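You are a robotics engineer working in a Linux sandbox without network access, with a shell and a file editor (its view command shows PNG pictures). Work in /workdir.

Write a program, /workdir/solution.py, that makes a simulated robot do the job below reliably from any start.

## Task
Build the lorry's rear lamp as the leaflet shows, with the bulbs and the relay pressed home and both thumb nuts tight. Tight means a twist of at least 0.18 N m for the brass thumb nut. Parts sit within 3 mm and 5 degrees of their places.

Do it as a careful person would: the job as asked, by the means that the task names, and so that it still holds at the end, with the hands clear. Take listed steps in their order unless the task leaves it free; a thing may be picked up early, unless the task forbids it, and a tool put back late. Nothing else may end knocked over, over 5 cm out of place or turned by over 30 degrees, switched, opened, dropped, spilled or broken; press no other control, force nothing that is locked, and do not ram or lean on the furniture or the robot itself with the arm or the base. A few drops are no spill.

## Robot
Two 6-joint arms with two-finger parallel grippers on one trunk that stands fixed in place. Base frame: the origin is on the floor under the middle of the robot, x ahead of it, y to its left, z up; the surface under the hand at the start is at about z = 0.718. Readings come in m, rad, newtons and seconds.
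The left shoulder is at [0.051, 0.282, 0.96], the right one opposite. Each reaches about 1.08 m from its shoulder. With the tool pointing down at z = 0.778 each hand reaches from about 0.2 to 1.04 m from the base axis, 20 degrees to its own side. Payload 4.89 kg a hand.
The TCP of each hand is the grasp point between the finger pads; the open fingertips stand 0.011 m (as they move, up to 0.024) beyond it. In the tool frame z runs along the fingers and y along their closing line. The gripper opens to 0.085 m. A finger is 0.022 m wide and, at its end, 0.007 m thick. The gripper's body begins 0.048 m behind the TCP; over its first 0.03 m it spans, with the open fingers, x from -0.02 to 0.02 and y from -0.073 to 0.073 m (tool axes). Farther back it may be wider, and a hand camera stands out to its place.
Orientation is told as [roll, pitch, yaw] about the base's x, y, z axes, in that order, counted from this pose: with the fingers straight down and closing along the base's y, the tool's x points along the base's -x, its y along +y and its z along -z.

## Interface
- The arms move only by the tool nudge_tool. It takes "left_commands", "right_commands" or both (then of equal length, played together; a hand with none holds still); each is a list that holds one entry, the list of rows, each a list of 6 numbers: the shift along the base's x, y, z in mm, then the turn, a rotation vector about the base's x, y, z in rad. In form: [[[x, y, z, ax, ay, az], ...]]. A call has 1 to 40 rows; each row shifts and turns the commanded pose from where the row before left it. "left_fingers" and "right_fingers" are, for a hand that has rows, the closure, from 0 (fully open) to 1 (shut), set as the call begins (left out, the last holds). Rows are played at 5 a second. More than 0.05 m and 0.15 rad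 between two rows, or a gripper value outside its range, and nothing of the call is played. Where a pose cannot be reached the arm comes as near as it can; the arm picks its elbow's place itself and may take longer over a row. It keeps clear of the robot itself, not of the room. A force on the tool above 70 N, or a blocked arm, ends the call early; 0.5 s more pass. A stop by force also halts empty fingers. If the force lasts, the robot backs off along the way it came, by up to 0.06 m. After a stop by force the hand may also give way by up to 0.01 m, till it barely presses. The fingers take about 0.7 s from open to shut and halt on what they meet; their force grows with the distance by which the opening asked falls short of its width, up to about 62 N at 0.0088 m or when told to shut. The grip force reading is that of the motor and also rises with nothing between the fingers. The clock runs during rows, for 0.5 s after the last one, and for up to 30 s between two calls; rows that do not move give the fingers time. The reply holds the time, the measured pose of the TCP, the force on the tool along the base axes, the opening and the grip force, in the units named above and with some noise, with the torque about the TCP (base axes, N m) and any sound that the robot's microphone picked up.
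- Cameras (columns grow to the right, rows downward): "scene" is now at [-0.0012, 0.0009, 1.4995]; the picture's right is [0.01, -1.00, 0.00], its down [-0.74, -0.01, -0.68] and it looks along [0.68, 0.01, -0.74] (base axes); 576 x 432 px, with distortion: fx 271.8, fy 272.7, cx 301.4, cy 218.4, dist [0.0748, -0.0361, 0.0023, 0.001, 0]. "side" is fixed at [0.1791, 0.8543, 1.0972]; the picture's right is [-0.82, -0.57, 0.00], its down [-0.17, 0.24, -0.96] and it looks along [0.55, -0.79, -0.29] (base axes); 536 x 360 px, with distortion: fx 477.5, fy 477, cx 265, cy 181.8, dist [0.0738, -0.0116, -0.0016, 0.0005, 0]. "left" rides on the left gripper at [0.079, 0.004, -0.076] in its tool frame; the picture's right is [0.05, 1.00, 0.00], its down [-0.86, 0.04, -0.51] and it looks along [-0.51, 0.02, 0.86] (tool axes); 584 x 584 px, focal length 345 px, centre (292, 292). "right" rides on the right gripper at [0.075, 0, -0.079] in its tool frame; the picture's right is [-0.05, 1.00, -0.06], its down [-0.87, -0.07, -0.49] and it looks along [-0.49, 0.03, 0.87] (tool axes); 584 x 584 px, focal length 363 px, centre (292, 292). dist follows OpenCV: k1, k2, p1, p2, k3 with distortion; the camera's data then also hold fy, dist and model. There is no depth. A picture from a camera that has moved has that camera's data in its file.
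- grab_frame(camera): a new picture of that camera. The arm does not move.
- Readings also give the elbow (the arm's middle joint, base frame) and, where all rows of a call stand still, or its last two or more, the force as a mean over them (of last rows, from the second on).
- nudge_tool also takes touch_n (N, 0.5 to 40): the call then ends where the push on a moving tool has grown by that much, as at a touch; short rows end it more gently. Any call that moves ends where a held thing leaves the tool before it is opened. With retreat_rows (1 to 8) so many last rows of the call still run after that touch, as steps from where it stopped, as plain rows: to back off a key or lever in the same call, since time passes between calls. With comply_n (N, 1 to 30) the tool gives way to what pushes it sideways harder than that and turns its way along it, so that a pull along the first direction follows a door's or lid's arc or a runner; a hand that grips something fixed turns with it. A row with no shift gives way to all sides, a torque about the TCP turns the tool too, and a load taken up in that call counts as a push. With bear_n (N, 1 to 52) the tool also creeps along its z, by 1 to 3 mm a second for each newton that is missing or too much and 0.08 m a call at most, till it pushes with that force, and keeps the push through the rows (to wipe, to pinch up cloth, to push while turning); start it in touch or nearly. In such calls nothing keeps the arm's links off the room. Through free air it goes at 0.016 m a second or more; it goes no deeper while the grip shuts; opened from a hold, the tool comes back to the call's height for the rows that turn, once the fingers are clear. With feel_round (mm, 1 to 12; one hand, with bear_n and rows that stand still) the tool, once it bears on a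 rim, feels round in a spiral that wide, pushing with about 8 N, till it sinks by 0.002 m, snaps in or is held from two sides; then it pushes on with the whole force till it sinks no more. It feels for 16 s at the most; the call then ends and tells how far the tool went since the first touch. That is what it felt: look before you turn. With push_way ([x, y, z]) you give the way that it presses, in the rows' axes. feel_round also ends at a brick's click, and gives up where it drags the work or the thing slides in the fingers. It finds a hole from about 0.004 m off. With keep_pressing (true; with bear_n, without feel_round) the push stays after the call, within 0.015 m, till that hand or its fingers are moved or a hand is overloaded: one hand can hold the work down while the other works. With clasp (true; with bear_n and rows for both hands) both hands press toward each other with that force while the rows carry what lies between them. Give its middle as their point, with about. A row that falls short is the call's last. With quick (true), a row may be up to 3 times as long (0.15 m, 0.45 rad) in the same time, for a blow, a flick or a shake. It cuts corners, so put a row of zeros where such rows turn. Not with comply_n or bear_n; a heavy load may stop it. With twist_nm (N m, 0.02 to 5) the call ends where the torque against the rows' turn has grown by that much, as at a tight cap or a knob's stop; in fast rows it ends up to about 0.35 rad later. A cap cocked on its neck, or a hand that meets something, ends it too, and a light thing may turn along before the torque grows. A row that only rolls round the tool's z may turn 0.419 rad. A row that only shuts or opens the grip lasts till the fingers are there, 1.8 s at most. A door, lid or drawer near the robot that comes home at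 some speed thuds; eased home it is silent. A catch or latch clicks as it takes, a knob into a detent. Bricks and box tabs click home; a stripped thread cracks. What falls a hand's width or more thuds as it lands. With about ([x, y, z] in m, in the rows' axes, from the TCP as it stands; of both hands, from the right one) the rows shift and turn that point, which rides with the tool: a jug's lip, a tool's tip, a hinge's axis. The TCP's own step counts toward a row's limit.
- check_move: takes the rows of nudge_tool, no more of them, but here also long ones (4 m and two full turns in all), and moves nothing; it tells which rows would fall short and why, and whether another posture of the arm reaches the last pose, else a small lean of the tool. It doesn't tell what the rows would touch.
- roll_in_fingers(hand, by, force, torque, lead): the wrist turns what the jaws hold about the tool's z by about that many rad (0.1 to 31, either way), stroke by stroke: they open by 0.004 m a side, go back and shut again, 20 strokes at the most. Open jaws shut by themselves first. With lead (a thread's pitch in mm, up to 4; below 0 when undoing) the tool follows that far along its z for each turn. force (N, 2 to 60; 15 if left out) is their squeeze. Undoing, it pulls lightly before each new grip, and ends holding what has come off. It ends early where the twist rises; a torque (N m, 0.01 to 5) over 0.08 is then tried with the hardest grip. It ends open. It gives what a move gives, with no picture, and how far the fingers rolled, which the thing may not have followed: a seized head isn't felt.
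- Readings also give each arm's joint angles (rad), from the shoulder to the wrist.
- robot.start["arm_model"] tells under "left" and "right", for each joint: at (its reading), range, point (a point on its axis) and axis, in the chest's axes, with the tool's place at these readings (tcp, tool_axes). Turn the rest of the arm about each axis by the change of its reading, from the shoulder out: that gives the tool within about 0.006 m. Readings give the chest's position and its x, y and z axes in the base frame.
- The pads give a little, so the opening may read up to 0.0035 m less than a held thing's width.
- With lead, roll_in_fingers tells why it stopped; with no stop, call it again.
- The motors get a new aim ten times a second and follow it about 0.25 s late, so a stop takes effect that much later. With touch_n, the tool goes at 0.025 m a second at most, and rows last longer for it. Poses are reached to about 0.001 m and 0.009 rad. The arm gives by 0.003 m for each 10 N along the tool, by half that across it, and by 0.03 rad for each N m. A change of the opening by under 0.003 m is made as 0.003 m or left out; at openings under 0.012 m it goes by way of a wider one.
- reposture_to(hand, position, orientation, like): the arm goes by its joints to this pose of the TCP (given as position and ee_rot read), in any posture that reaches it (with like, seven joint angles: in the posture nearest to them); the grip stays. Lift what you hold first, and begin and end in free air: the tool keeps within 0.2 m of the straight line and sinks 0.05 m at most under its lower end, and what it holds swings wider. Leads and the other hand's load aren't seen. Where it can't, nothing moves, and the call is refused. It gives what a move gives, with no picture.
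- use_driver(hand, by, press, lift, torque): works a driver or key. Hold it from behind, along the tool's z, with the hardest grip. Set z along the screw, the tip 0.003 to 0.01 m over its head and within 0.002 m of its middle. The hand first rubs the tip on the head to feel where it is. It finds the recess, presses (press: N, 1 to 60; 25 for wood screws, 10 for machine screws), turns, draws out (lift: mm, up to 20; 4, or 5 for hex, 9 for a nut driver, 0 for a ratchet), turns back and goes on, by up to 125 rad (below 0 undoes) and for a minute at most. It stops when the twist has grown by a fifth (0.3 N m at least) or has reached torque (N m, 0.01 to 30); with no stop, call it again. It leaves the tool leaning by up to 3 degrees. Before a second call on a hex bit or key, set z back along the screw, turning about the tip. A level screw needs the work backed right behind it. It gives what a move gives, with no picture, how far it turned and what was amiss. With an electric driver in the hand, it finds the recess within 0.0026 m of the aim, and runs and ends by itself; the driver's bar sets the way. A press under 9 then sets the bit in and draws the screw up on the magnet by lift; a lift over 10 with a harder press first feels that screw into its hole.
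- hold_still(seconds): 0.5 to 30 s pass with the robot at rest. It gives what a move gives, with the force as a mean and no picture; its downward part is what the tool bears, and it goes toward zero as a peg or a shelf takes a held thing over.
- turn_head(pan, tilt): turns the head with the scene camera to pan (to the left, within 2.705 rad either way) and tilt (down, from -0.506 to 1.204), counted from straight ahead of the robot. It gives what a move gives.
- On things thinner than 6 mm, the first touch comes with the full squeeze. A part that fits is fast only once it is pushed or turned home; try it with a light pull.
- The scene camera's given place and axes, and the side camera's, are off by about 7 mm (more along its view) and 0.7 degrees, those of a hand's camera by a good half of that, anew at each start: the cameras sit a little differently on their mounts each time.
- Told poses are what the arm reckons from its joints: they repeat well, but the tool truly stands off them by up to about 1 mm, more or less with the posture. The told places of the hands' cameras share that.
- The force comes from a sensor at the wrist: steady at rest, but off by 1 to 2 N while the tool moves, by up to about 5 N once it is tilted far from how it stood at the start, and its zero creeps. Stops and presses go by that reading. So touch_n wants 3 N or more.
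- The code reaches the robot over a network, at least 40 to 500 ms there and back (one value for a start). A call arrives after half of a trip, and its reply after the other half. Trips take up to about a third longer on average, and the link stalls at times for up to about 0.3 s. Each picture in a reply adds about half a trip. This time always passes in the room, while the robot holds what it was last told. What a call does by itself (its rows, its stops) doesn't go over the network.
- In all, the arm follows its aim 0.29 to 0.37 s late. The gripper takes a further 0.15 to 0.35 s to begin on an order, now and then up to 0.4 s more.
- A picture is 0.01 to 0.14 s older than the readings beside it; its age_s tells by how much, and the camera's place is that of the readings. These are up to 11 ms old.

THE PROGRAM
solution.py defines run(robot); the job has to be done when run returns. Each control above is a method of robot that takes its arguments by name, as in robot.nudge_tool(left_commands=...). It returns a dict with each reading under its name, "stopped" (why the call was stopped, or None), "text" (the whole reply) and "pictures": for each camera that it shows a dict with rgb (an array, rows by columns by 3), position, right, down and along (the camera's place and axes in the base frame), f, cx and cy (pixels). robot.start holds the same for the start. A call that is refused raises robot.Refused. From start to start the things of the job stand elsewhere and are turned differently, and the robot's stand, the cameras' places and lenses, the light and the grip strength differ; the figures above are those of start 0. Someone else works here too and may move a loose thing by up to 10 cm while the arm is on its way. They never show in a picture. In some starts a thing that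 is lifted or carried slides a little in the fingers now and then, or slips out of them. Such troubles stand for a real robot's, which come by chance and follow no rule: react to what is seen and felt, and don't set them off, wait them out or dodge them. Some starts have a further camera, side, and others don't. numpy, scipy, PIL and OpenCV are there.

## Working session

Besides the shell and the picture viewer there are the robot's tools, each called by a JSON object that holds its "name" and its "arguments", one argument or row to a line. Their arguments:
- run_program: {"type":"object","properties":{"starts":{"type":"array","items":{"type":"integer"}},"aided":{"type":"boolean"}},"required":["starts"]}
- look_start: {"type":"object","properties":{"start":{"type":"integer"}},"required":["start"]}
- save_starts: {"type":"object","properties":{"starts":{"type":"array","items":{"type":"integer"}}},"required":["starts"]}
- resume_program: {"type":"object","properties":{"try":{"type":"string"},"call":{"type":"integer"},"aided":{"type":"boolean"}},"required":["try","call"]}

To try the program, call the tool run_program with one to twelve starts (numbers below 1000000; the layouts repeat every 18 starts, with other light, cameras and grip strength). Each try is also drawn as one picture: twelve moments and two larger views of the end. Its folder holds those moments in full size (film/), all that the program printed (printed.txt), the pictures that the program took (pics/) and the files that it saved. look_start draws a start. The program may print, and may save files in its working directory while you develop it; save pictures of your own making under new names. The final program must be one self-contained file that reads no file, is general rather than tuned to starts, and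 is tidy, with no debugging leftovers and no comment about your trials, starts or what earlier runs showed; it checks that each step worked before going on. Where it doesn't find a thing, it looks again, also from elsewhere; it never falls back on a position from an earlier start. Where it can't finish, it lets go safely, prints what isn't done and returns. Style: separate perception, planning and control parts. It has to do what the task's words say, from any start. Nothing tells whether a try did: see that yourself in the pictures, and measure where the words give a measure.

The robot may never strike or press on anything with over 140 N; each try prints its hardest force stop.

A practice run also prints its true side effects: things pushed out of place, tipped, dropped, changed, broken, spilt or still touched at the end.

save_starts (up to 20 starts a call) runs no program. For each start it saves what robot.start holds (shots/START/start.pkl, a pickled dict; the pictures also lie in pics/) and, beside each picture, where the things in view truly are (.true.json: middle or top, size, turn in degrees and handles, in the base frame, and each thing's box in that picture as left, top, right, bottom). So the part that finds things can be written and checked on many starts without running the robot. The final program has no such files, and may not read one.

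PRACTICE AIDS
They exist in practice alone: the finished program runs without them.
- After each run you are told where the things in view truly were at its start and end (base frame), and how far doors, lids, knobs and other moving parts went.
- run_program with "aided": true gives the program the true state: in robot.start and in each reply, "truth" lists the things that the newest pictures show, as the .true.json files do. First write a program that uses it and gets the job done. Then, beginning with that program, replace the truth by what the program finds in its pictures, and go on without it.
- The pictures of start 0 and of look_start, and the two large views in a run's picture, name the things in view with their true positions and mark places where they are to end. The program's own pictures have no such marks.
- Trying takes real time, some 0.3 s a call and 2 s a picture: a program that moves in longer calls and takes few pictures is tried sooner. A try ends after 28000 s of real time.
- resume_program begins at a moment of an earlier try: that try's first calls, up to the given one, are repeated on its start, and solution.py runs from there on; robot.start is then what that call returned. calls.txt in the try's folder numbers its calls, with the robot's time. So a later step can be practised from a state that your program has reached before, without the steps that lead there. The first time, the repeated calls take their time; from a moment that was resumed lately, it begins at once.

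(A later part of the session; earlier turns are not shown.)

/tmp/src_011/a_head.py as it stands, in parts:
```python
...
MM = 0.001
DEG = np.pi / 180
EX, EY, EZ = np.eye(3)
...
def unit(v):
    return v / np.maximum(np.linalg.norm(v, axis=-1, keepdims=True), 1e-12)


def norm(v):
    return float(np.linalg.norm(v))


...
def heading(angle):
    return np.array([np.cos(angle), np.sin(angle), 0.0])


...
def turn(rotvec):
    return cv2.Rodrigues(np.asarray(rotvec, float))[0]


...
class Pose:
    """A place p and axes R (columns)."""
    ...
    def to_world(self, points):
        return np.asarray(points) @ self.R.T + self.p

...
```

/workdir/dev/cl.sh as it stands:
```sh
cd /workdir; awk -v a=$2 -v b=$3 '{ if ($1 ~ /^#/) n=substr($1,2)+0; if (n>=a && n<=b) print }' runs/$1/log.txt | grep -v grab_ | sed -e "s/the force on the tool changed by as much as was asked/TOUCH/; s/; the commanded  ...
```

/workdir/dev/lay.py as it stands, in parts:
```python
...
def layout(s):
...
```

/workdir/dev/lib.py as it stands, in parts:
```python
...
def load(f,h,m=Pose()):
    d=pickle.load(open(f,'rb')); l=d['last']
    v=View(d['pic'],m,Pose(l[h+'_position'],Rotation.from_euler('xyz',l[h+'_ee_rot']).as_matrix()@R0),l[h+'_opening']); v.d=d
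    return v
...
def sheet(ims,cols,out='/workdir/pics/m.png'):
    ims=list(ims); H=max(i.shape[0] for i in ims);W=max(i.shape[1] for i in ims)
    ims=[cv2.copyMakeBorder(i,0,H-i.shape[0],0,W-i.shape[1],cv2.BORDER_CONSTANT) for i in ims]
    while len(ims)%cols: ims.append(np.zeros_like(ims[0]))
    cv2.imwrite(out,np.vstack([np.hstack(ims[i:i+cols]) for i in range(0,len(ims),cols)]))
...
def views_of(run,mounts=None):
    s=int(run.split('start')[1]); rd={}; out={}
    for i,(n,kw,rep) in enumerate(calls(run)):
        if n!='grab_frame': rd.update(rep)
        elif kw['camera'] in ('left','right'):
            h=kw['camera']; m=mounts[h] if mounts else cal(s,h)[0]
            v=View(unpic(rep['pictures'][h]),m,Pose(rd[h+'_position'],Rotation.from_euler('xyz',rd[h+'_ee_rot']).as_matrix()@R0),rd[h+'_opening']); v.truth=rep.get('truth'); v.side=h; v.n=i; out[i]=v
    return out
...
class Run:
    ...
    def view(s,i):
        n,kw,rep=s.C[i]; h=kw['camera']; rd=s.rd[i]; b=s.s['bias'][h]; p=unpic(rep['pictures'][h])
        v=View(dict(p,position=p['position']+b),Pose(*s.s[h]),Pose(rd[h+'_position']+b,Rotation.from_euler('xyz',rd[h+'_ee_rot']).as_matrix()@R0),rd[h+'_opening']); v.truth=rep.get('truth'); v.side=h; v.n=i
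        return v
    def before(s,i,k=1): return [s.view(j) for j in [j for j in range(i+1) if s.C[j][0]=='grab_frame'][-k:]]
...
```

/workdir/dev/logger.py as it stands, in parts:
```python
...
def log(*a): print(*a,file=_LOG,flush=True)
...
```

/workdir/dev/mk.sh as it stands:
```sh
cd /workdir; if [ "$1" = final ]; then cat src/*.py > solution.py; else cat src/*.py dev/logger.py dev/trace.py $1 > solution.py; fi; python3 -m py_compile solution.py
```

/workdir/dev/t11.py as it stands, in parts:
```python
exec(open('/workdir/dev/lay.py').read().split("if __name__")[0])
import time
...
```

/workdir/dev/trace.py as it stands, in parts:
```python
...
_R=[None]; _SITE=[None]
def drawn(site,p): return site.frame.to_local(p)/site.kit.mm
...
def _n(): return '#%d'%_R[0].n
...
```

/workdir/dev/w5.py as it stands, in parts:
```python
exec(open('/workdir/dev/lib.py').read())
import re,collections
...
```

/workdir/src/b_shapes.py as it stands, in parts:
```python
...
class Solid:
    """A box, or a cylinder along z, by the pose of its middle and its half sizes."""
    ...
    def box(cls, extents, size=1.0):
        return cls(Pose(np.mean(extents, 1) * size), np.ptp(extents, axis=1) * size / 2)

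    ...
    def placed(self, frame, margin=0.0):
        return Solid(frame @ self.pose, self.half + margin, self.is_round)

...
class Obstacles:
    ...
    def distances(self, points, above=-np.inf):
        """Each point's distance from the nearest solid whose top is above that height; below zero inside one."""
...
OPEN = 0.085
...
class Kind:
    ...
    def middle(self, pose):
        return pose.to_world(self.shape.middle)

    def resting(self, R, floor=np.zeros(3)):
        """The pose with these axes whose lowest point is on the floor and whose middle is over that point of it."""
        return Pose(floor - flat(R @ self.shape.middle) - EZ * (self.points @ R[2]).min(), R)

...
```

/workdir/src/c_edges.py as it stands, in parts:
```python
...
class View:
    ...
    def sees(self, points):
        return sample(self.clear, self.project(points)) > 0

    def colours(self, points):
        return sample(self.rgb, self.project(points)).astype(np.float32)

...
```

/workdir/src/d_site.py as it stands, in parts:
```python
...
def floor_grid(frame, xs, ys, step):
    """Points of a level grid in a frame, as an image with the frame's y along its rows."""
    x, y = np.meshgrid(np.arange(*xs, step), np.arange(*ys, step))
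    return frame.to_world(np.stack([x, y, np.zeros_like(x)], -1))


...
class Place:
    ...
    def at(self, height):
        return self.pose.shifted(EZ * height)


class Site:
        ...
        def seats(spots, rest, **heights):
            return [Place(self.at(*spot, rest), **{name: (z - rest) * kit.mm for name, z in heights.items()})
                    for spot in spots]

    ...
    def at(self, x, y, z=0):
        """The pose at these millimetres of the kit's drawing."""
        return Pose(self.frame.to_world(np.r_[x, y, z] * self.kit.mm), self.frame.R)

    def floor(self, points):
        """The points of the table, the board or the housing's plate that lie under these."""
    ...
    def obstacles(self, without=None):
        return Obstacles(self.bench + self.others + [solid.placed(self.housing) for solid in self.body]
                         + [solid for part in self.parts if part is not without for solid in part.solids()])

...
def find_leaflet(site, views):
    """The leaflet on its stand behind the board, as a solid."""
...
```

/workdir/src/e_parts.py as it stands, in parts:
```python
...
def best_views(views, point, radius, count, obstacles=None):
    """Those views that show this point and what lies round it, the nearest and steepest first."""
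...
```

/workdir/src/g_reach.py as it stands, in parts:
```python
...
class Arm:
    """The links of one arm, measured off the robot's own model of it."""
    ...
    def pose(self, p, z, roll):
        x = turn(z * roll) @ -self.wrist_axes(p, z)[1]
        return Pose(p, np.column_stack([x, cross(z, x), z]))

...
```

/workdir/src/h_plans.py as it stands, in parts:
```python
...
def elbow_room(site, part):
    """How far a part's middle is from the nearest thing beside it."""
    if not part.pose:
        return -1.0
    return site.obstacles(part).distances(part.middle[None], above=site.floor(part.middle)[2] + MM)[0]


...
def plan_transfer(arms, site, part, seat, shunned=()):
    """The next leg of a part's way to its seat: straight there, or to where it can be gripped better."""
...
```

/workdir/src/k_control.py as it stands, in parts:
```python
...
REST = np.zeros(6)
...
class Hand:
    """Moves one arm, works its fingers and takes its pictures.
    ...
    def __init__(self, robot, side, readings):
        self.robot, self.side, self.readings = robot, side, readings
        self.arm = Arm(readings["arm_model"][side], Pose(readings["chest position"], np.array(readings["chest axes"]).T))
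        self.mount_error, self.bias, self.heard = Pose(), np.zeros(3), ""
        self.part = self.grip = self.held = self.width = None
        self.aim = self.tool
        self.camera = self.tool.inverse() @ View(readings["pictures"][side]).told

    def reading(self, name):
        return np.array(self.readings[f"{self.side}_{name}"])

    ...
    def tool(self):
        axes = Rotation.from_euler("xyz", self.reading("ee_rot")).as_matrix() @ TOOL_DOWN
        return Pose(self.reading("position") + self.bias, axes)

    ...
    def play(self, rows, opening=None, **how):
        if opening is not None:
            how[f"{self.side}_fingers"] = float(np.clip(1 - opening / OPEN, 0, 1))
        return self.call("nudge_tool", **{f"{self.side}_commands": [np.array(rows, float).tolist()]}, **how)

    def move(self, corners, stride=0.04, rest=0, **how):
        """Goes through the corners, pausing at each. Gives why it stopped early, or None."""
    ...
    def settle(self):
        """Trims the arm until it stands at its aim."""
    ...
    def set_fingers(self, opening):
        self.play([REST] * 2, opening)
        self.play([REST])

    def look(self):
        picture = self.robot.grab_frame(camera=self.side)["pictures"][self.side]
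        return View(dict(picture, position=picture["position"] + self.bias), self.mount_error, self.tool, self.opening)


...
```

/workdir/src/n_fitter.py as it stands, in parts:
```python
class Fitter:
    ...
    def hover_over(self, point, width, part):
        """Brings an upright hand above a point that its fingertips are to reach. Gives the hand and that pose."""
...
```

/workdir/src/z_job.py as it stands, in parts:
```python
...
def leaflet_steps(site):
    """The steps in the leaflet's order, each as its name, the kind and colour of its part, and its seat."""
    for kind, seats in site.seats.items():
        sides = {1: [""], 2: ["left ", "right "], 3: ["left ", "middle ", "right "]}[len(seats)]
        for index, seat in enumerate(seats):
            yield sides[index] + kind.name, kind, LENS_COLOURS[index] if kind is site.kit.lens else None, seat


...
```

```bash
cd /workdir && cat > dev/w6.py <<'E'
exec(open('/workdir/dev/lib.py').read())
ims=[]
runs={}
for run in sorted(glob.glob('/workdir/runs/01[235]_*')): runs[int(run.split('start')[1])%18]=os.path.basename(run)
for k,run in sorted(runs.items()):
    R=Run(run); n=[q[1] for q in R.K if q[0]=='site'][0]
    V=[R.view(j) for j in range(n) if R.C[j][0]=='grab_frame' and R.C[j][1]['camera']!='scene']
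    site=R.site; L=find_leaflet(site,best_views(V, site.at(0, 230).p, 0.2, 8)); P=L.pose@Pose(EZ*(L.half[2]-0.005))
    g=floor_grid(P,(-0.21,0.21),(-0.15,0.15),0.001)[::-1]
    v=max(V,key=lambda v:v.sees(g).mean()**2/norm(v.eye.p-P.p)*abs(unit(v.eye.p-P.p)@P.z))
    a=v.colours(g)
    g=floor_grid(site.frame,(-0.21,0.21),(-0.07,0.05),0.001)[::-1]
    v=max(V,key=lambda v:v.sees(g).mean()**2/norm(v.eye.p-site.frame.p)); b=v.colours(g)
    im=np.vstack([a,b]).astype(np.uint8)[:,:,::-1].copy(); cv2.putText(im,str(k),(3,14),0,.5,(0,0,255),1); ims.append(im)
sheet(ims,5)
print([t for t in R.C[-2][2].get('truth') or R.before(len(R.C)-1)[0].truth if 'nut' in t['name']])
E
python3 dev/w6.py; sh dev/cl.sh 015_start68 520 526 230
```

```text
[{'name': 'brass thumb nut', 'centre': [0.732, -0.022, 0.766], 'size': [0.025, 0.025, 0.014], 'yaw': -147.0, 'tilt': 0, 'foot_top_z': [0.759, 0.773]}, {'name': 'brass thumb nut', 'centre': [0.712, 0.253, 0.766], 'size': [0.025, 0.025, 0.014], 'yaw': -24.0, 'tilt': 0, 'foot_top_z': [0.759, 0.773]}]
SEEN #520 relay at[ 329.6 -214.8 -10. ] t90 err[ 0.2 -0.3 1.3] T90 s0.60 [ 0.1 -0.3 -0. ]
#521 {touch_n: 5} 9rows r t1272 p[ 593.3 -333.6 743.3] r[ 0. 45.2 0.3] F[-0.9 -0.5 0.2] T[ 0.04 -0.12 -0.1 ] op43.6 g0
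#522 {f: 0.74} 2rows r t1273 p[ 593.3 -333.6 743.5] r[ 0. 44.7 0.3] F[-1.1 -0.3 -0.1] T[ 0.02 -0.11 -0.1 ] op27.3 g30
#523 1rows r t1274 p[ 593.3 -333.6 743.5] r[ 0. 44.7 0.3] F[-1.1 -0.3 0.1] T[ 0.01 -0.12 -0.09] op27.3 g30
#524 35rows r t1278 p[ 584.8 -336.9 807.8] r[17.1 19.9 13.4] F[0.1 0.3 0.3] T[-0.08 0.02 -0.02] op21.6 g0 @ 13 : the held thing left the tool
!! set_down Mishap @ 13 : the held thing left the tool #524
LETGO #524
#525 {f: 0.538} 2rows r t1280 p[ 585.2 -337.1 807.9] r[17.1 19.8 13.3] F[0. 0.2 0. ] T[-0.05 0.01 -0.02] op39.6 g0
#526 1rows r t1280 p[ 585.2 -337.1 807.8] r[17.1 19.8 13.3] F[0.1 0.2 0. ] T[-0.06 0.02 -0.01] op39.6 g0
```

View /workdir/pics/m.png

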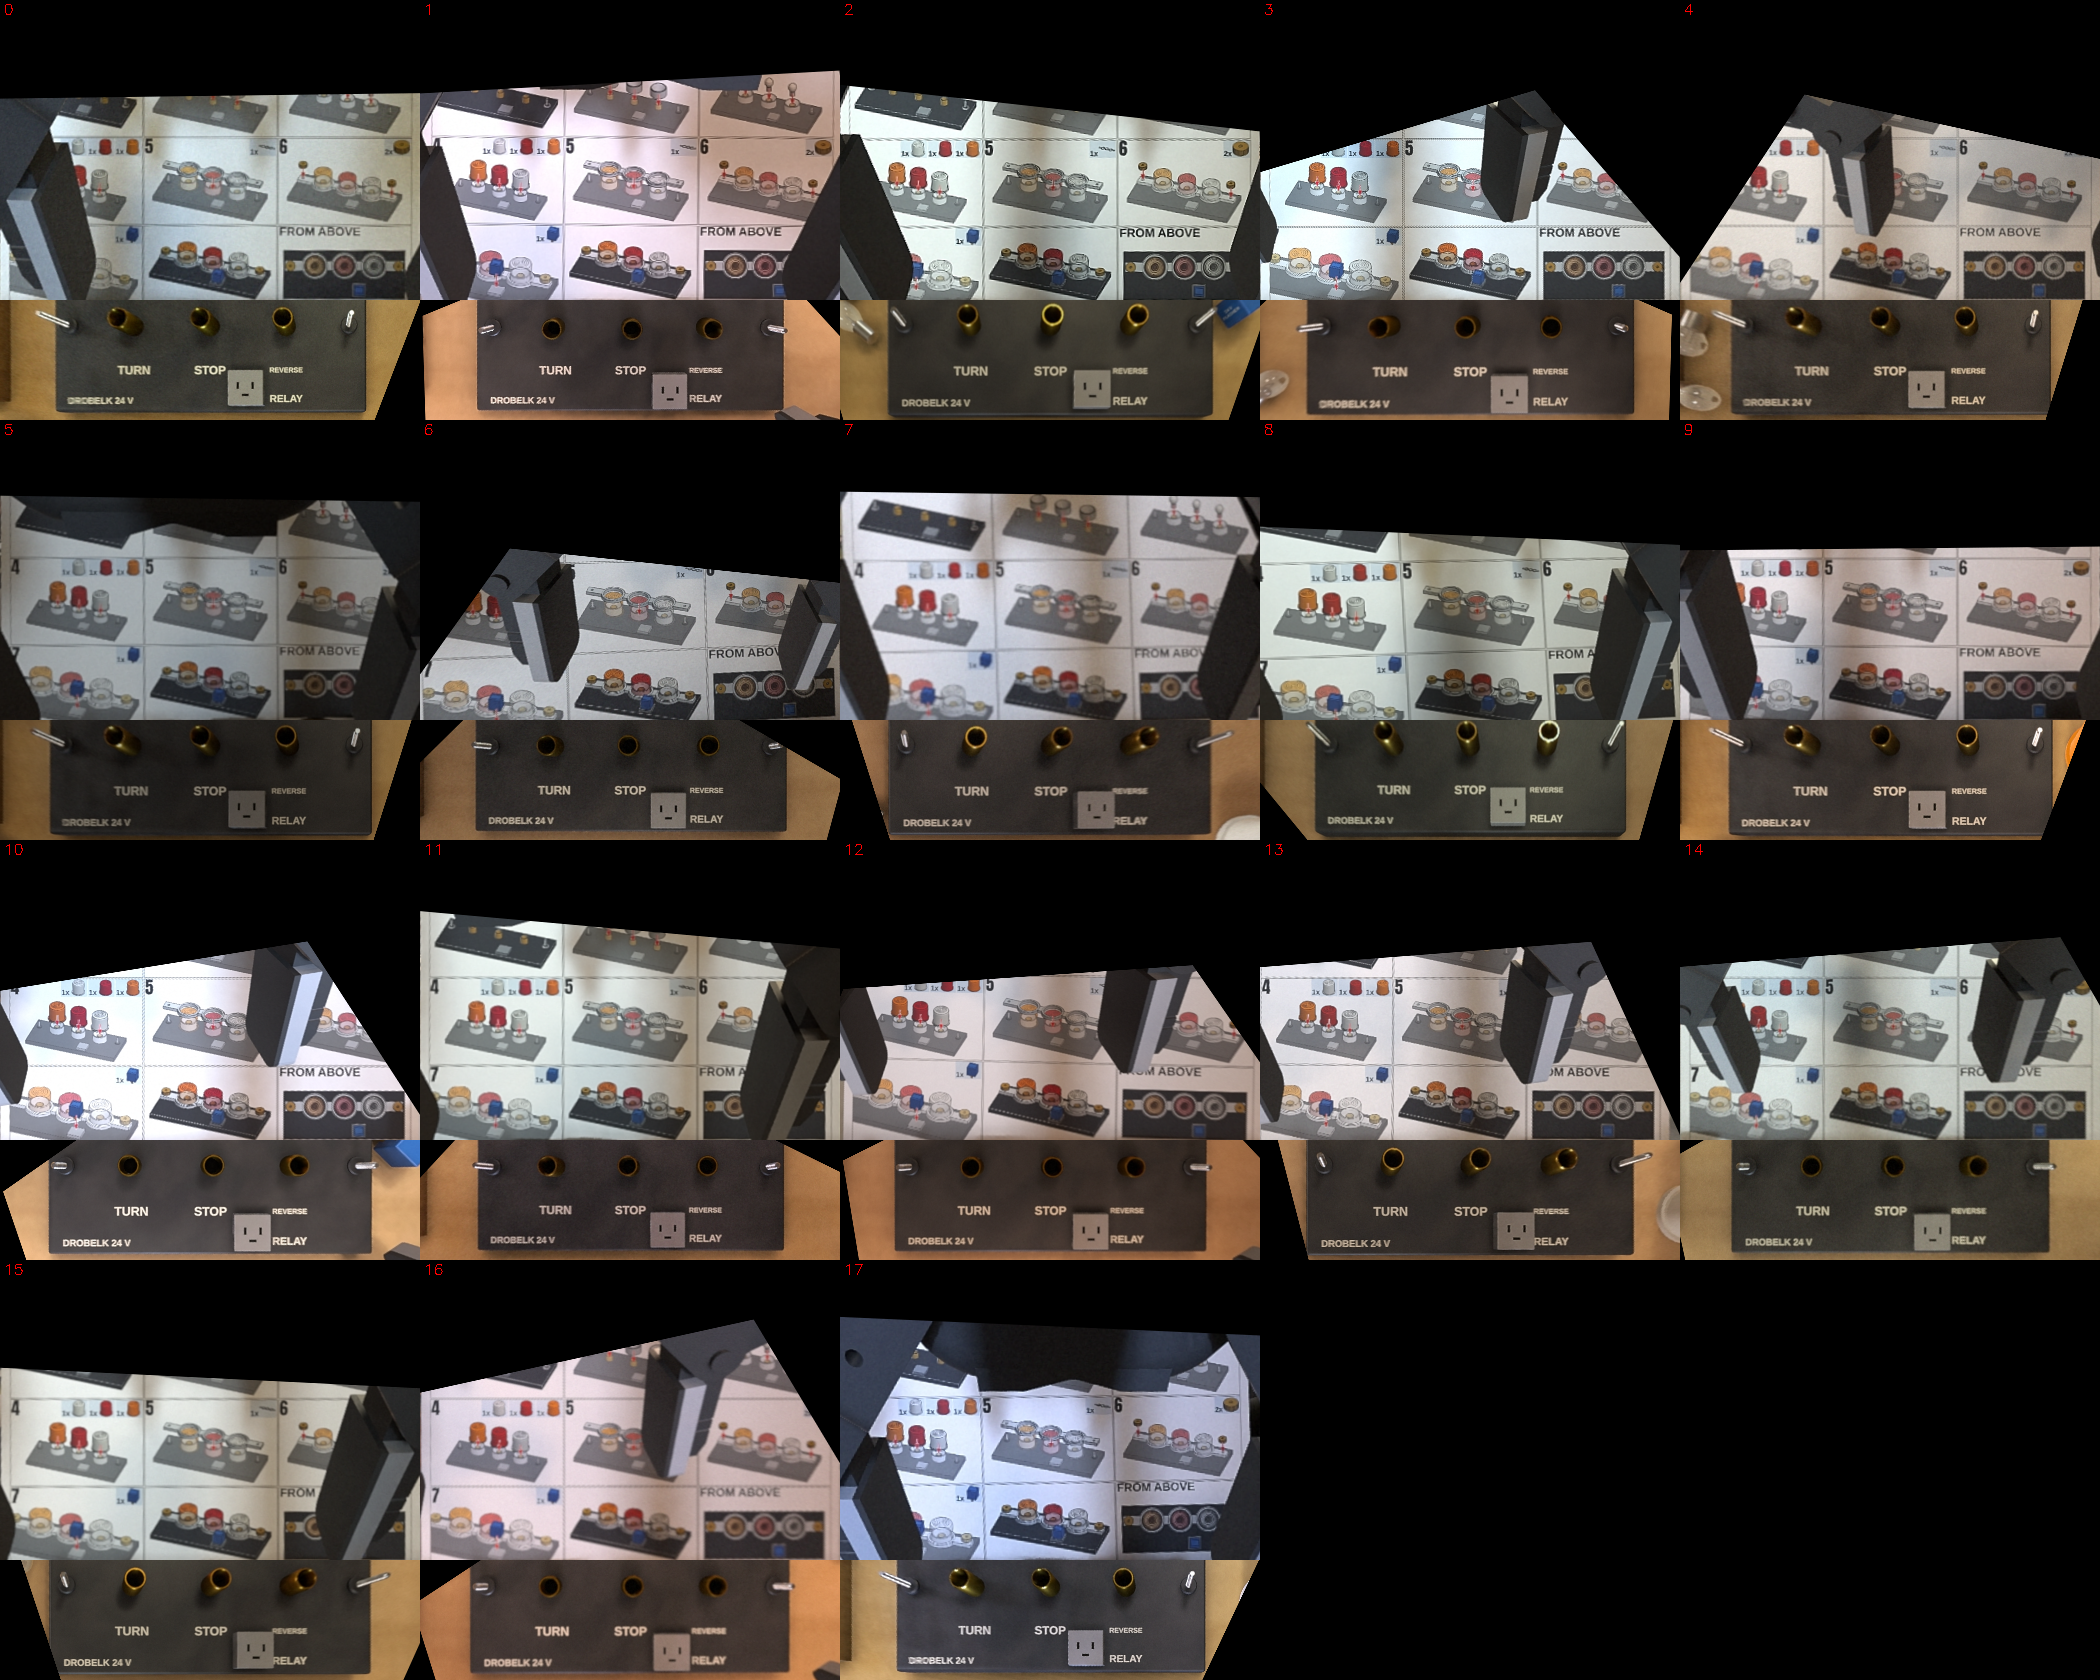

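```bash
cd /workdir && cat dev/lay.py; grep -h "roll_" runs/015_start{66,70,87}/log.txt | cut -c1-330
```

```text
exec(open('/workdir/dev/lib.py').read())
import json
def layout(s):
    seen={}
    for c in ['scene','side','left','right']:
        try: d=json.load(open(f'/workdir/shots/{s}/pics/000_{c}.true.json'))
        except: continue
        for t in d['things']: seen[(t['name'],tuple(t['centre']))]=t
    T=list(seen.values()); h=[t for t in T if 'housing' in t['name']][0]; sc=h['size'][0]/0.33
    S=Pose(np.r_[h['centre'][:2],h['foot_top_z'][0]+0.015*sc],turn(EZ*h['yaw']*DEG))
    return Site(S,Kit(sc)),T
if __name__=='__main__':
  for s in range(18):
    site,T=layout(s); out=[]
    for t in sorted(T,key=lambda t:t['name'].split()[-1]):
        n=t['name'].split()[-1]
        if n in('housing','board'): continue
        out.append('%s(%d,%d%s)'%(n[:3],*drawn(site,t['centre'])[:2],' t%d'%t['tilt'] if t.get('tilt') not in (0,80,81,90,None) else ''))
    print(s,site.frame.p[:2],' '.join(out))
#439 roll_ {'by': 20, 'force': 15, 'torque': 0.3, 'lead': 1.0} r t888 p[737.1 104.6 778.6] r[ 0. -1. -125.1] F[0.2 0.5 0.6] T[-0.08 0.05 0. ] op36.0 g0 {'fingers rolled': 19.199, 'strokes': 7}
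#444 roll_ {'by': 20, 'force': 15, 'torque': 0.3, 'lead': 1.0} r t956 p[736.9 104.2 779.7] r[ -0.3 -0.4 -125.1] F[0.3 0.1 0.9] T[-0.02 0.06 -0.03] op37.2 g0 {'fingers rolled': 15.708, 'strokes': 6}
#448 roll_ {'by': 20, 'force': 15, 'torque': 0.3, 'lead': 1.0} r t1007 p[736.4 104.7 780.9] r[ 0.1 -0.7 1.1] F[-0.1 0.2 0.4] T[-0.03 0.02 -0.02] op36.7 g0 {'fingers rolled': 8.029, 'strokes': 5} the twist at the wrist rose to the torque asked for
#479 roll_ {'by': 20, 'force': 15, 'torque': 0.3, 'lead': 1.0} r t1125 p[ 726.9 -173.4 777.2] r[ -0.7 -0.4 -145.1] F[0.3 0.5 0.4] T[-0.08 0.06 0. ] op36.0 g0 {'fingers rolled': 19.548, 'strokes': 7}
#484 roll_ {'by': 20, 'force': 15, 'torque': 0.3, 'lead': 1.0} r t1194 p[ 726.8 -173.2 779.9] r[ 0.5 -0.1 -144.7] F[-0.2 0.7 0.6] T[-0.09 0.02 0. ] op37.2 g0 {'fingers rolled': 15.708, 'strokes': 6}
#489 roll_ {'by': 20, 'force': 15, 'torque': 0.3, 'lead': 1.0} r t1247 p[ 726.9 -173.1 778.9] r[ 0.2 -0.2 4.3] F[0.1 0.6 0.7] T[-0.08 0.03 -0.03] op36.7 g0 {'fingers rolled': 7.575, 'strokes': 5} the twist at the wrist rose to the torque asked for
#446 roll_ {'by': 20, 'force': 15, 'torque': 0.3, 'lead': 1.0} l t962 p[822.7 118.6 785.7] r[ -0.1 0.8 -164.7] F[-0.6 -0.6 0.6] T[ 0.06 -0.1 0. ] op37.6 g0 {'fingers rolled': 17.279, 'strokes': 7}
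#448 roll_ {'by': 20, 'force': 15, 'torque': 0.3, 'lead': 1.0} l t1029 p[822.1 118.4 785.2] r[ -0.9 -0.6 -164.3] F[-0.4 -0.3 0.4] T[ 0.02 -0.09 -0.02] op38.0 g0 {'fingers rolled': 15.708, 'strokes': 6}
#451 roll_ {'by': 20, 'force': 15, 'torque': 0.3, 'lead': 1.0} l t1068 p[822.9 118.5 787.3] r[ -0.1 -0.1 -41.4] F[-0.5 0.1 0. ] T[-0.02 -0.08 -0.01] op37.6 g0 {'fingers rolled': 4.922, 'strokes': 4} the twist at the wrist rose to the torque asked for
#489 roll_ {'by': 20, 'force': 15, 'torque': 0.3, 'lead': 1.0} r t1201 p[ 805.8 -167. 786.5] r[ 0. -0.8 -144.9] F[-0.1 0.1 0.3] T[-0.03 0.02 0. ] op37.6 g0 {'fingers rolled': 19.548, 'strokes': 7}
#494 roll_ {'by': 20, 'force': 15, 'torque': 0.3, 'lead': 1.0} r t1271 p[ 806.3 -167.4 785.5] r[ -0.6 -0.4 -145. ] F[0.7 0.1 0.2] T[-0.02 0.14 0. ] op37.6 g0 {'fingers rolled': 15.708, 'strokes': 6}
#496 roll_ {'by': 20, 'force': 15, 'torque': 0.3, 'lead': 1.0} r t1298 p[ 805.9 -167.2 788.8] r[ 0. 0.3 -57.3] F[0.1 0.1 0.4] T[-0.04 0.03 0. ] op37.6 g0 {'fingers rolled': 2.217, 'strokes': 3} the twist at the wrist rose to the torque asked for
#456 roll_ {'by': 20, 'force': 15, 'torque': 0.3, 'lead': 1.0} r t801 p[768.7 128.1 784.6] r[ 0.5 0.5 -124.8] F[0.4 0.1 0.1] T[-0.02 0.05 0.01] op37.7 g0 {'fingers rolled': 19.199, 'strokes': 7}
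#459 roll_ {'by': 20, 'force': 15, 'torque': 0.3, 'lead': 1.0} r t866 p[768. 128.5 784.6] r[ 0.8 -0.1 -125.1] F[ 1.1 -0.1 -0.2] T[0.01 0.15 0. ] op37.7 g0 {'fingers rolled': 15.708, 'strokes': 6}
#463 roll_ {'by': 20, 'force': 15, 'torque': 0.3, 'lead': 1.0} r t927 p[767.8 128.7 786.1] r[ 0.5 0.6 20.9] F[ 0.5 0.1 -0.4] T[0.02 0.05 0. ] op37.7 g0 {'fingers rolled': 10.751, 'strokes': 6} the twist at the wrist rose to the torque asked for
#495 roll_ {'by': 20, 'force': 15, 'torque': 0.3, 'lead': 1.0} r t1042 p[ 747.7 -158. 784.3] r[ 0. 0. -145.2] F[ 0.6 0.5 -0.2] T[-0.06 0.06 0. ] op37.7 g0 {'fingers rolled': 19.548, 'strokes': 7}
#498 roll_ {'by': 20, 'force': 15, 'torque': 0.3, 'lead': 1.0} r t1107 p[ 747.6 -158.8 785.4] r[ -0.8 -0.1 -145.4] F[ 0.6 0.3 -0.4] T[0. 0.08 0.01] op37.9 g0 {'fingers rolled': 15.708, 'strokes': 6}
#500 roll_ {'by': 20, 'force': 15, 'torque': 0.3, 'lead': 1.0} r t1165 p[ 747.4 -158.4 785.4] r[-0.3 -0.7 22.6] F[ 0.5 0.8 -0.4] T[-0.08 0.06 -0.02] op37.7 g0 {'fingers rolled': 10.297, 'strokes': 6} the twist at the wrist rose to the torque asked for
```

```bash
cd /workdir && python3 dev/lay.py | cut -c1-260; for f in runs/01[1235]_*/log.txt; do grep -v '^ *#' $f | grep -A6 -E '^!! set_down' | grep -E '^!!|EXAMINE' | grep -v None | head -4 | cut -c1-110 | sed "s|^|$(echo $f | cut -c6-16) |"; done
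```

```text
0 [0.74 0.01] bez(0,156) bul(-281,26) bul(-294,218) bul(-316,-172) len(246,-51) len(415,57 t10) len(116,-224) nut(-49,-140) nut(280,74) ref(-454,-117) ref(-215,-109 t15) ref(-255,135) rel(437,194) sho(602,12)
1 [ 0.7  -0.12] bez(-14,167) bul(30,-138) bul(-435,71) bul(-443,40) len(309,-11) len(354,237 t9) len(127,-218) nut(428,31) nut(495,100) ref(-437,-209) ref(-297,14) ref(-305,250) rel(196,138)
2 [ 0.78 -0.06] bez(-9,151) bul(-207,81) bul(-332,103) bul(-199,26) len(367,88) len(333,-4) len(241,-124 t9) nut(188,167) nut(282,251) ref(-442,24) ref(-148,-130) ref(-299,169) rel(198,52)
3 [ 0.69 -0.11] bez(-15,160) bul(-128,-130) bul(-297,217 t99) bul(-211,-42) len(275,65) len(367,-82) len(91,-274) nut(170,111) nut(210,190) ref(-442,0) ref(-320,113) ref(-450,125) rel(349,228) sho(572,12)
4 [0.78 0.04] bez(-20,147) bul(-445,-83) bul(-211,17) bul(-208,-46) len(237,-61) len(404,55 t13) len(82,-165) nut(323,280) nut(228,54) ref(-307,68) ref(-467,102) ref(-394,211 t15) rel(411,139)
5 [ 0.75 -0.01] bez(3,166) bul(-239,-79) bul(-200,79) bul(-350,12) len(342,87) len(330,-81) len(212,-114 t11) nut(322,254) nut(366,185) ref(-376,-117 t12) ref(-251,164) ref(-468,-14) rel(425,175)
6 [0.66 0.15] bez(-6,147) bul(-249,254) bul(-287,-135) bul(-363,-2) len(266,-4) len(322,287) len(363,-17) nut(257,128) nut(297,65) ref(-83,-264) ref(-432,196) ref(-199,167) rel(416,194) sho(599,12)
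7 [ 0.69 -0.  ] bez(12,157) bul(-311,99) bul(-191,-36) bul(-419,178) len(399,-50 t15) len(408,103 t12) len(220,-76) nut(399,289) nut(178,169) ref(-430,-41) ref(-193,-170) ref(-452,50) rel(260,245) sho(577,15)
8 [ 0.74 -0.13] bez(0,156) bul(-459,45) bul(-313,-111 t98) bul(-51,-116) len(402,-227) len(218,-79) len(383,49) nut(384,202) nut(226,96) ref(-340,57) ref(-291,178) ref(-254,-82) rel(275,112) sho(599,14)
9 [0.69 0.09] bez(-17,168) bul(-250,84) bul(-449,23) bul(-228,141) len(212,22) len(376,36) len(228,-93) nut(336,341) nut(212,148) ref(-351,-41) ref(-177,-109 t14) ref(-350,144) rel(310,175) sho(576,14)
10 [ 0.72 -0.01] bez(1,144) bul(-302,120) bul(-366,9) bul(-257,185) len(207,131) len(336,-50) len(168,-125 t9) nut(369,84) nut(317,303) ref(-442,96) ref(-283,-69) ref(-387,167) rel(192,45) sho(579,11)
11 [ 0.79 -0.06] bez(17,170) bul(-447,38) bul(-451,-33) bul(-207,76) len(379,32) len(336,224 t11) len(178,-144) nut(261,159) nut(308,72) ref(-189,-160) ref(-320,26) ref(-295,243) rel(372,111) sho(609,13)
12 [ 0.71 -0.03] bez(15,168) bul(-260,-84) bul(-129,-117) bul(-194,85) len(204,-176) len(431,152) len(360,-83) nut(304,110) nut(277,154) ref(-468,4) ref(-331,-19) ref(-263,127) rel(200,118)
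13 [ 0.74 -0.02] bez(18,151) bul(-412,20) bul(-225,-134) bul(-336,107) len(265,101) len(319,-70) len(237,-21) nut(378,205) nut(282,250) ref(-328,-58) ref(-456,179) ref(-264,209 t20) rel(441,87)
14 [ 0.76 -0.  ] bez(-27,168) bul(-305,-1) bul(-292,74) bul(-410,-107) len(214,-180) len(271,64) len(373,-46) nut(72,-142) nut(290,188) ref(-329,183) ref(-389,253) ref(-214,177) rel(387,157) sho(589,13)
15 [ 0.73 -0.01] bez(21,160) bul(-316,-112) bul(-193,63) bul(-27,-130) len(386,-50) len(330,52) len(251,-116 t12) nut(391,136) nut(194,165) ref(-370,42) ref(-291,75) ref(-332,131) rel(374,185) sho(580,9)
16 [ 0.79 -0.02] bez(17,148) bul(-196,143) bul(-418,99) bul(-333,-100 t103) len(372,-65) len(267,-64) len(313,60) nut(374,108) nut(232,71) ref(-401,200 t15) ref(-3,-198) ref(-175,-201) rel(270,191) sho(583,10)
17 [0.7  0.11] bez(0,156) bul(-195,-105 t97) bul(-365,35) bul(-443,31) len(365,-45) len(450,163) len(237,13) nut(200,113) nut(390,257) ref(-319,-90) ref(-452,231) ref(-432,-127) rel(307,244)
011_start10 !! set_down Mishap it had swung in the fingers #381
011_start10 EXAMINE #390 bezel at[ 2. -209.9 -16.8] t1 err[-0.5 0.1 -1.1] T1 s0.30
011_start10 !! set_down Mishap it would not go in #630
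011_start10 EXAMINE #639 relay at[ 53.2 -211.7 19.9] t0 err[-0.1 -0.2 -1. ] T0 s0.66
011_start3/ !! set_down Mishap it would not go in #253
011_start3/ EXAMINE #262 bulb at[ -60.4 -205.6 -22.8] t6 err[ 9.1 1.4 -9. ] T81 s0.27
011_start3/ !! take Mishap the fingers did not get round it #265
011_start3/ EXAMINE #270 bulb at[ -59.9 -204.2 -22.8] t9 err[11.5 0.8 -8.9] T80 s0.23
011_start6/ !! set_down Mishap it had swung in the fingers #223
011_start6/ EXAMINE #242 bulb at[ -75.3 -219.4 -12.4] t80 err[ 0.9 -0.1 0.5] T81 s0.26
011_start6/ !! set_down Mishap it would not go in #579
011_start6/ EXAMINE #589 relay at[ 56.6 -210.8 -3.5] t0 err[-0.3 -0.3 -0.1] T0 s0.72
011_start7/ !! set_down Mishap stopped in row 5 (left hand): the held thing left the tool; the commanded pose is now the m
011_start7/ EXAMINE #109 reflector at[-213.7 -160.9 1. ] t90 err[ 0.5 -0.4 1.4] T90 s0.34
011_start7/ !! set_down Mishap it would not go in #138
011_start7/ EXAMINE #147 reflector at[ -54.1 -218.6 -11. ] t0 err[1.5 0.2 1.5] T0 s0.23
011_start8/ !! set_down Mishap it would not go in #474
011_start8/ EXAMINE #483 relay at[ 53.9 -210.7 20.3] t0 err[ 0.2 0.4 -0.4] T0 s0.70
011_start8/ !! set_down Mishap it would not go in #539
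011_start8/ EXAMINE #558 relay at[ 304.9 -209.1 -10. ] t90 err[-0. 0.2 -0.2] T90 s0.52
011_start9/ !! set_down Mishap it would not go in #256
011_start9/ EXAMINE #275 bulb at[ 62.8 -204.2 -12.4] t80 err[ 1.1 -0.2 1.4] T81 s0.28
012_start12 !! set_down Mishap it would not go in #364
012_start12 EXAMINE #375 lens at[ 0.8 -209.5 4. ] t0 err[-0.7 -0.2 0.6] T0 s0.54
012_start12 !! set_down Mishap it would not go in #586
012_start12 EXAMINE #597 relay at[ 55.1 -210.2 -3.5] t0 err[-0.9 0.2 0.5] T0 s0.74
013_start60 !! set_down Mishap stopped in row 6 (left hand): the held thing left the tool; the commanded pose is now the m
013_start60 EXAMINE #384 bezel at[ -5.2 146.6 -0.2] t0 err[-0.6 0.2 0.1] T0 s0.43
013_start63 !! set_down Mishap it would not go in #339
013_start63 EXAMINE #353 lens at[ 7.2 -225.4 4. ] t0 err[0.1 0.1 1.2] T0 s0.55
015_start68 !! set_down Mishap stopped in row 13 (right hand): the held thing left the tool; the commanded pose is now the
015_start68 EXAMINE #543 relay at[ 264.8 -222.9 -11.1] t90 err[ 0.1 -0.1 0.2] T90 s0.62
```

```bash
cd /workdir && cat > dev/t12.py <<'E'
exec(open('/workdir/dev/lay.py').read().split("if __name__")[0])
exec(open('/workdir/src/z_job.py').read())
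import time
def synth(s):
    rng=np.random.default_rng(s)
    site,T=layout(s%18); kit=site.kit; mm=kit.mm; st=pickle.load(open(f'/workdir/shots/{s%18}/start.pkl','rb'))
    arms=[Arm(st['arm_model'][h],Pose(st['chest position'],np.array(st['chest axes']).T)) for h in('left','right')]
    site.others=[Solid.box(((-215, 215), (-10, 310), (-200, 5)), MM).placed(site.at(0,0.225/mm,-24)@Pose(R=turn(EX*60*DEG))),Solid.box(((530,680),(-50,100),(-24,20)),mm).placed(site.frame)]
    D={'reflector':(-290,20,290),'bulb':(-250,24,240),'lens':(270,20,240),'thumb nut':(300,140,210),'relay':(340,140,190)}
    for p in site.parts:
        k=p.kind
        if k is kit.bezel: p.pose=site.at(rng.uniform(-25,25),rng.uniform(143,168),-5)@Pose(R=turn(EZ*rng.uniform(-12,12)*DEG)); continue
        ob=site.obstacles()
        while True:
            x,y,r=D[k.name]; d=heading(rng.uniform(0,6.3))*r*rng.random()**.5
            P=k.resting(turn(EZ*rng.uniform(0,6.3))@turn(EY*k.tilts[0]*DEG)@turn(EZ*rng.integers(4)*np.pi/2),site.floor(site.at(x+d[0],y+d[1]).p))
            pts=P.to_world(k.points); fl=site.floor(pts)[:,2]
            if np.ptp(fl)>1e-4 or fl[0]>site.frame.p[2]-.005: continue
            mid=(pts[:,None]+pts[None]).reshape(-1,3)/2
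            if ob.distances(mid,above=fl[0]+MM).min()>0.003 and P.p[0]<1.08: break
        p.pose=P
    return site,arms
if __name__=='__main__':
  for s in range(int(sys.argv[1]),int(sys.argv[2])):
    site,arms=synth(s); out=[]
    for name,kind,colour,seat in leaflet_steps(site):
        p=max([q for q in site.parts if q.kind is kind and not q.seated and colour in (None,q.colour)],key=lambda q:elbow_room(site,q))
        o=kind.name[:3]+str(drawn(site,p.middle)[:2].round())+'x%.2f'%p.middle[0]; worst=0
        for k in range(5):
            pl=plan_transfer(arms,site,p,seat)
            if not pl: o+=' NONE'; worst=99; break
            o+=' %s%.1f'%('LR'[arms.index(pl.arm)],pl.cost); p.pose=pl.place.pose; worst=max(worst,pl.cost)
            if pl.place is seat: break
        p.pose=seat.at(seat.home); p.seated=True
        if worst>14 or k>2: out.append(o)
    print(s,' | '.join(out),flush=True)
E
cat > dev/drops.py <<'E'

_RNG=np.random.default_rng(int(np.asarray(0).sum())); _DROPS=[]
_follow=Hand.follow
def _f(s,path,rest=0,**how):
    if s.part and rest==1 and not how and len(path)>6 and _DROPS and s.part.kind.name in _DROPS and _RNG.random()<0.7:
        _DROPS.remove(s.part.kind.name); k=int(min(_RNG.integers(3,18),len(path)-1))
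        r=_follow(s,path[:k]); s.play([REST]*2,min(s.opening+0.012,OPEN)); s.play([REST]*2); s.aim=s.tool
        log('!! DROP',s.part.kind.name,_n(),k,len(path),drawn(_SITE[0],(s.tool@s.held).p).round())
        return 'dropped'
    return _follow(s,path,rest,**how)
Hand.follow=_f
_run2=run
def run(robot):
    global _RNG
    _RNG=np.random.default_rng(int(robot.start['pictures']['scene']['rgb'].astype(int).sum()))
    _DROPS[:]=list(_RNG.choice(['reflector','bulb','lens','bezel','thumb nut','relay'],3,replace=False,p=[.22,.24,.22,.07,.15,.10]))
    _run2(robot)
E
sh dev/mk.sh dev/drops.py; nohup nice python3 dev/t12.py 100 220 > /tmp/t12.txt 2>&1 &
sleep 100; cat /tmp/t12.txt
```

```text
100 
101 
102 
103 
104 
```

```bash
cd /workdir && cat >> dev/drops.py <<'E'
_do=do_step
def do_step(fitter,kind,colour,seat):
    _do(fitter,kind,colour,seat)
    if kind is fitter.kit.relay:
        site=fitter.site; kit=site.kit
        for seat in site.seats[kit.nut]:
            nut=min((p for p in site.parts if p.kind is kit.nut),key=lambda p:norm(p.pose.p-seat.pose.p))
            hand,tool=fitter.hover_over(seat.at(seat.home+7*kit.mm).p,nut.kind.grips[0].width,nut)
            def yaw():
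                hand.look(); ts=[t for t in _R[0].truth or [] if 'nut' in t['name'] and norm(nut.pose.p-t['centre'])<0.03]; return ts and ts[0]['yaw']
            y0=yaw(); up=hand.aim
            hand.move([tool],0.004,touch_n=5); hand.settle(); hand.play([REST]*3); t0=hand.reading('wrist_torque')[2]; hand.set_fingers(0.0); T=[]
            for i in range(14):
                hand.play([np.r_[0,0,0,0,0,-0.006],REST,REST]); T.append(round(float(hand.reading('wrist_torque')[2]-t0),2))
                if abs(T[-1])>0.2: break
            hand.set_fingers(0.036); hand.aim=hand.tool; hand.move([up],0.012,rest=1)
            log('TWIST',T,y0,yaw())
E
sh dev/mk.sh dev/drops.py; python3 dev/fake.py 3 0 | tail -3; grep -E 'DROP|TWIST' /tmp/fk3/log.txt
```

```text
The lamp is built.
time 911.8 pics 154
!! DROP reflector #94 3 19 [-443.   -0.   60.]
!! DROP bulb #171 16 26 [-114.  -53.   60.]
!! DROP thumb nut #437 5 19 [171. 111.  93.]
TWIST [0.0, 0.0, 0.0, 0.0, 0.0, 0.0, 0.0, 0.0, 0.0, 0.0, 0.0, 0.0, 0.0, 0.0] [] []
TWIST [0.0, 0.0, 0.0, 0.0, 0.0, 0.0, 0.0, 0.0, 0.0, 0.0, 0.0, 0.0, 0.0, 0.0] [] []
```

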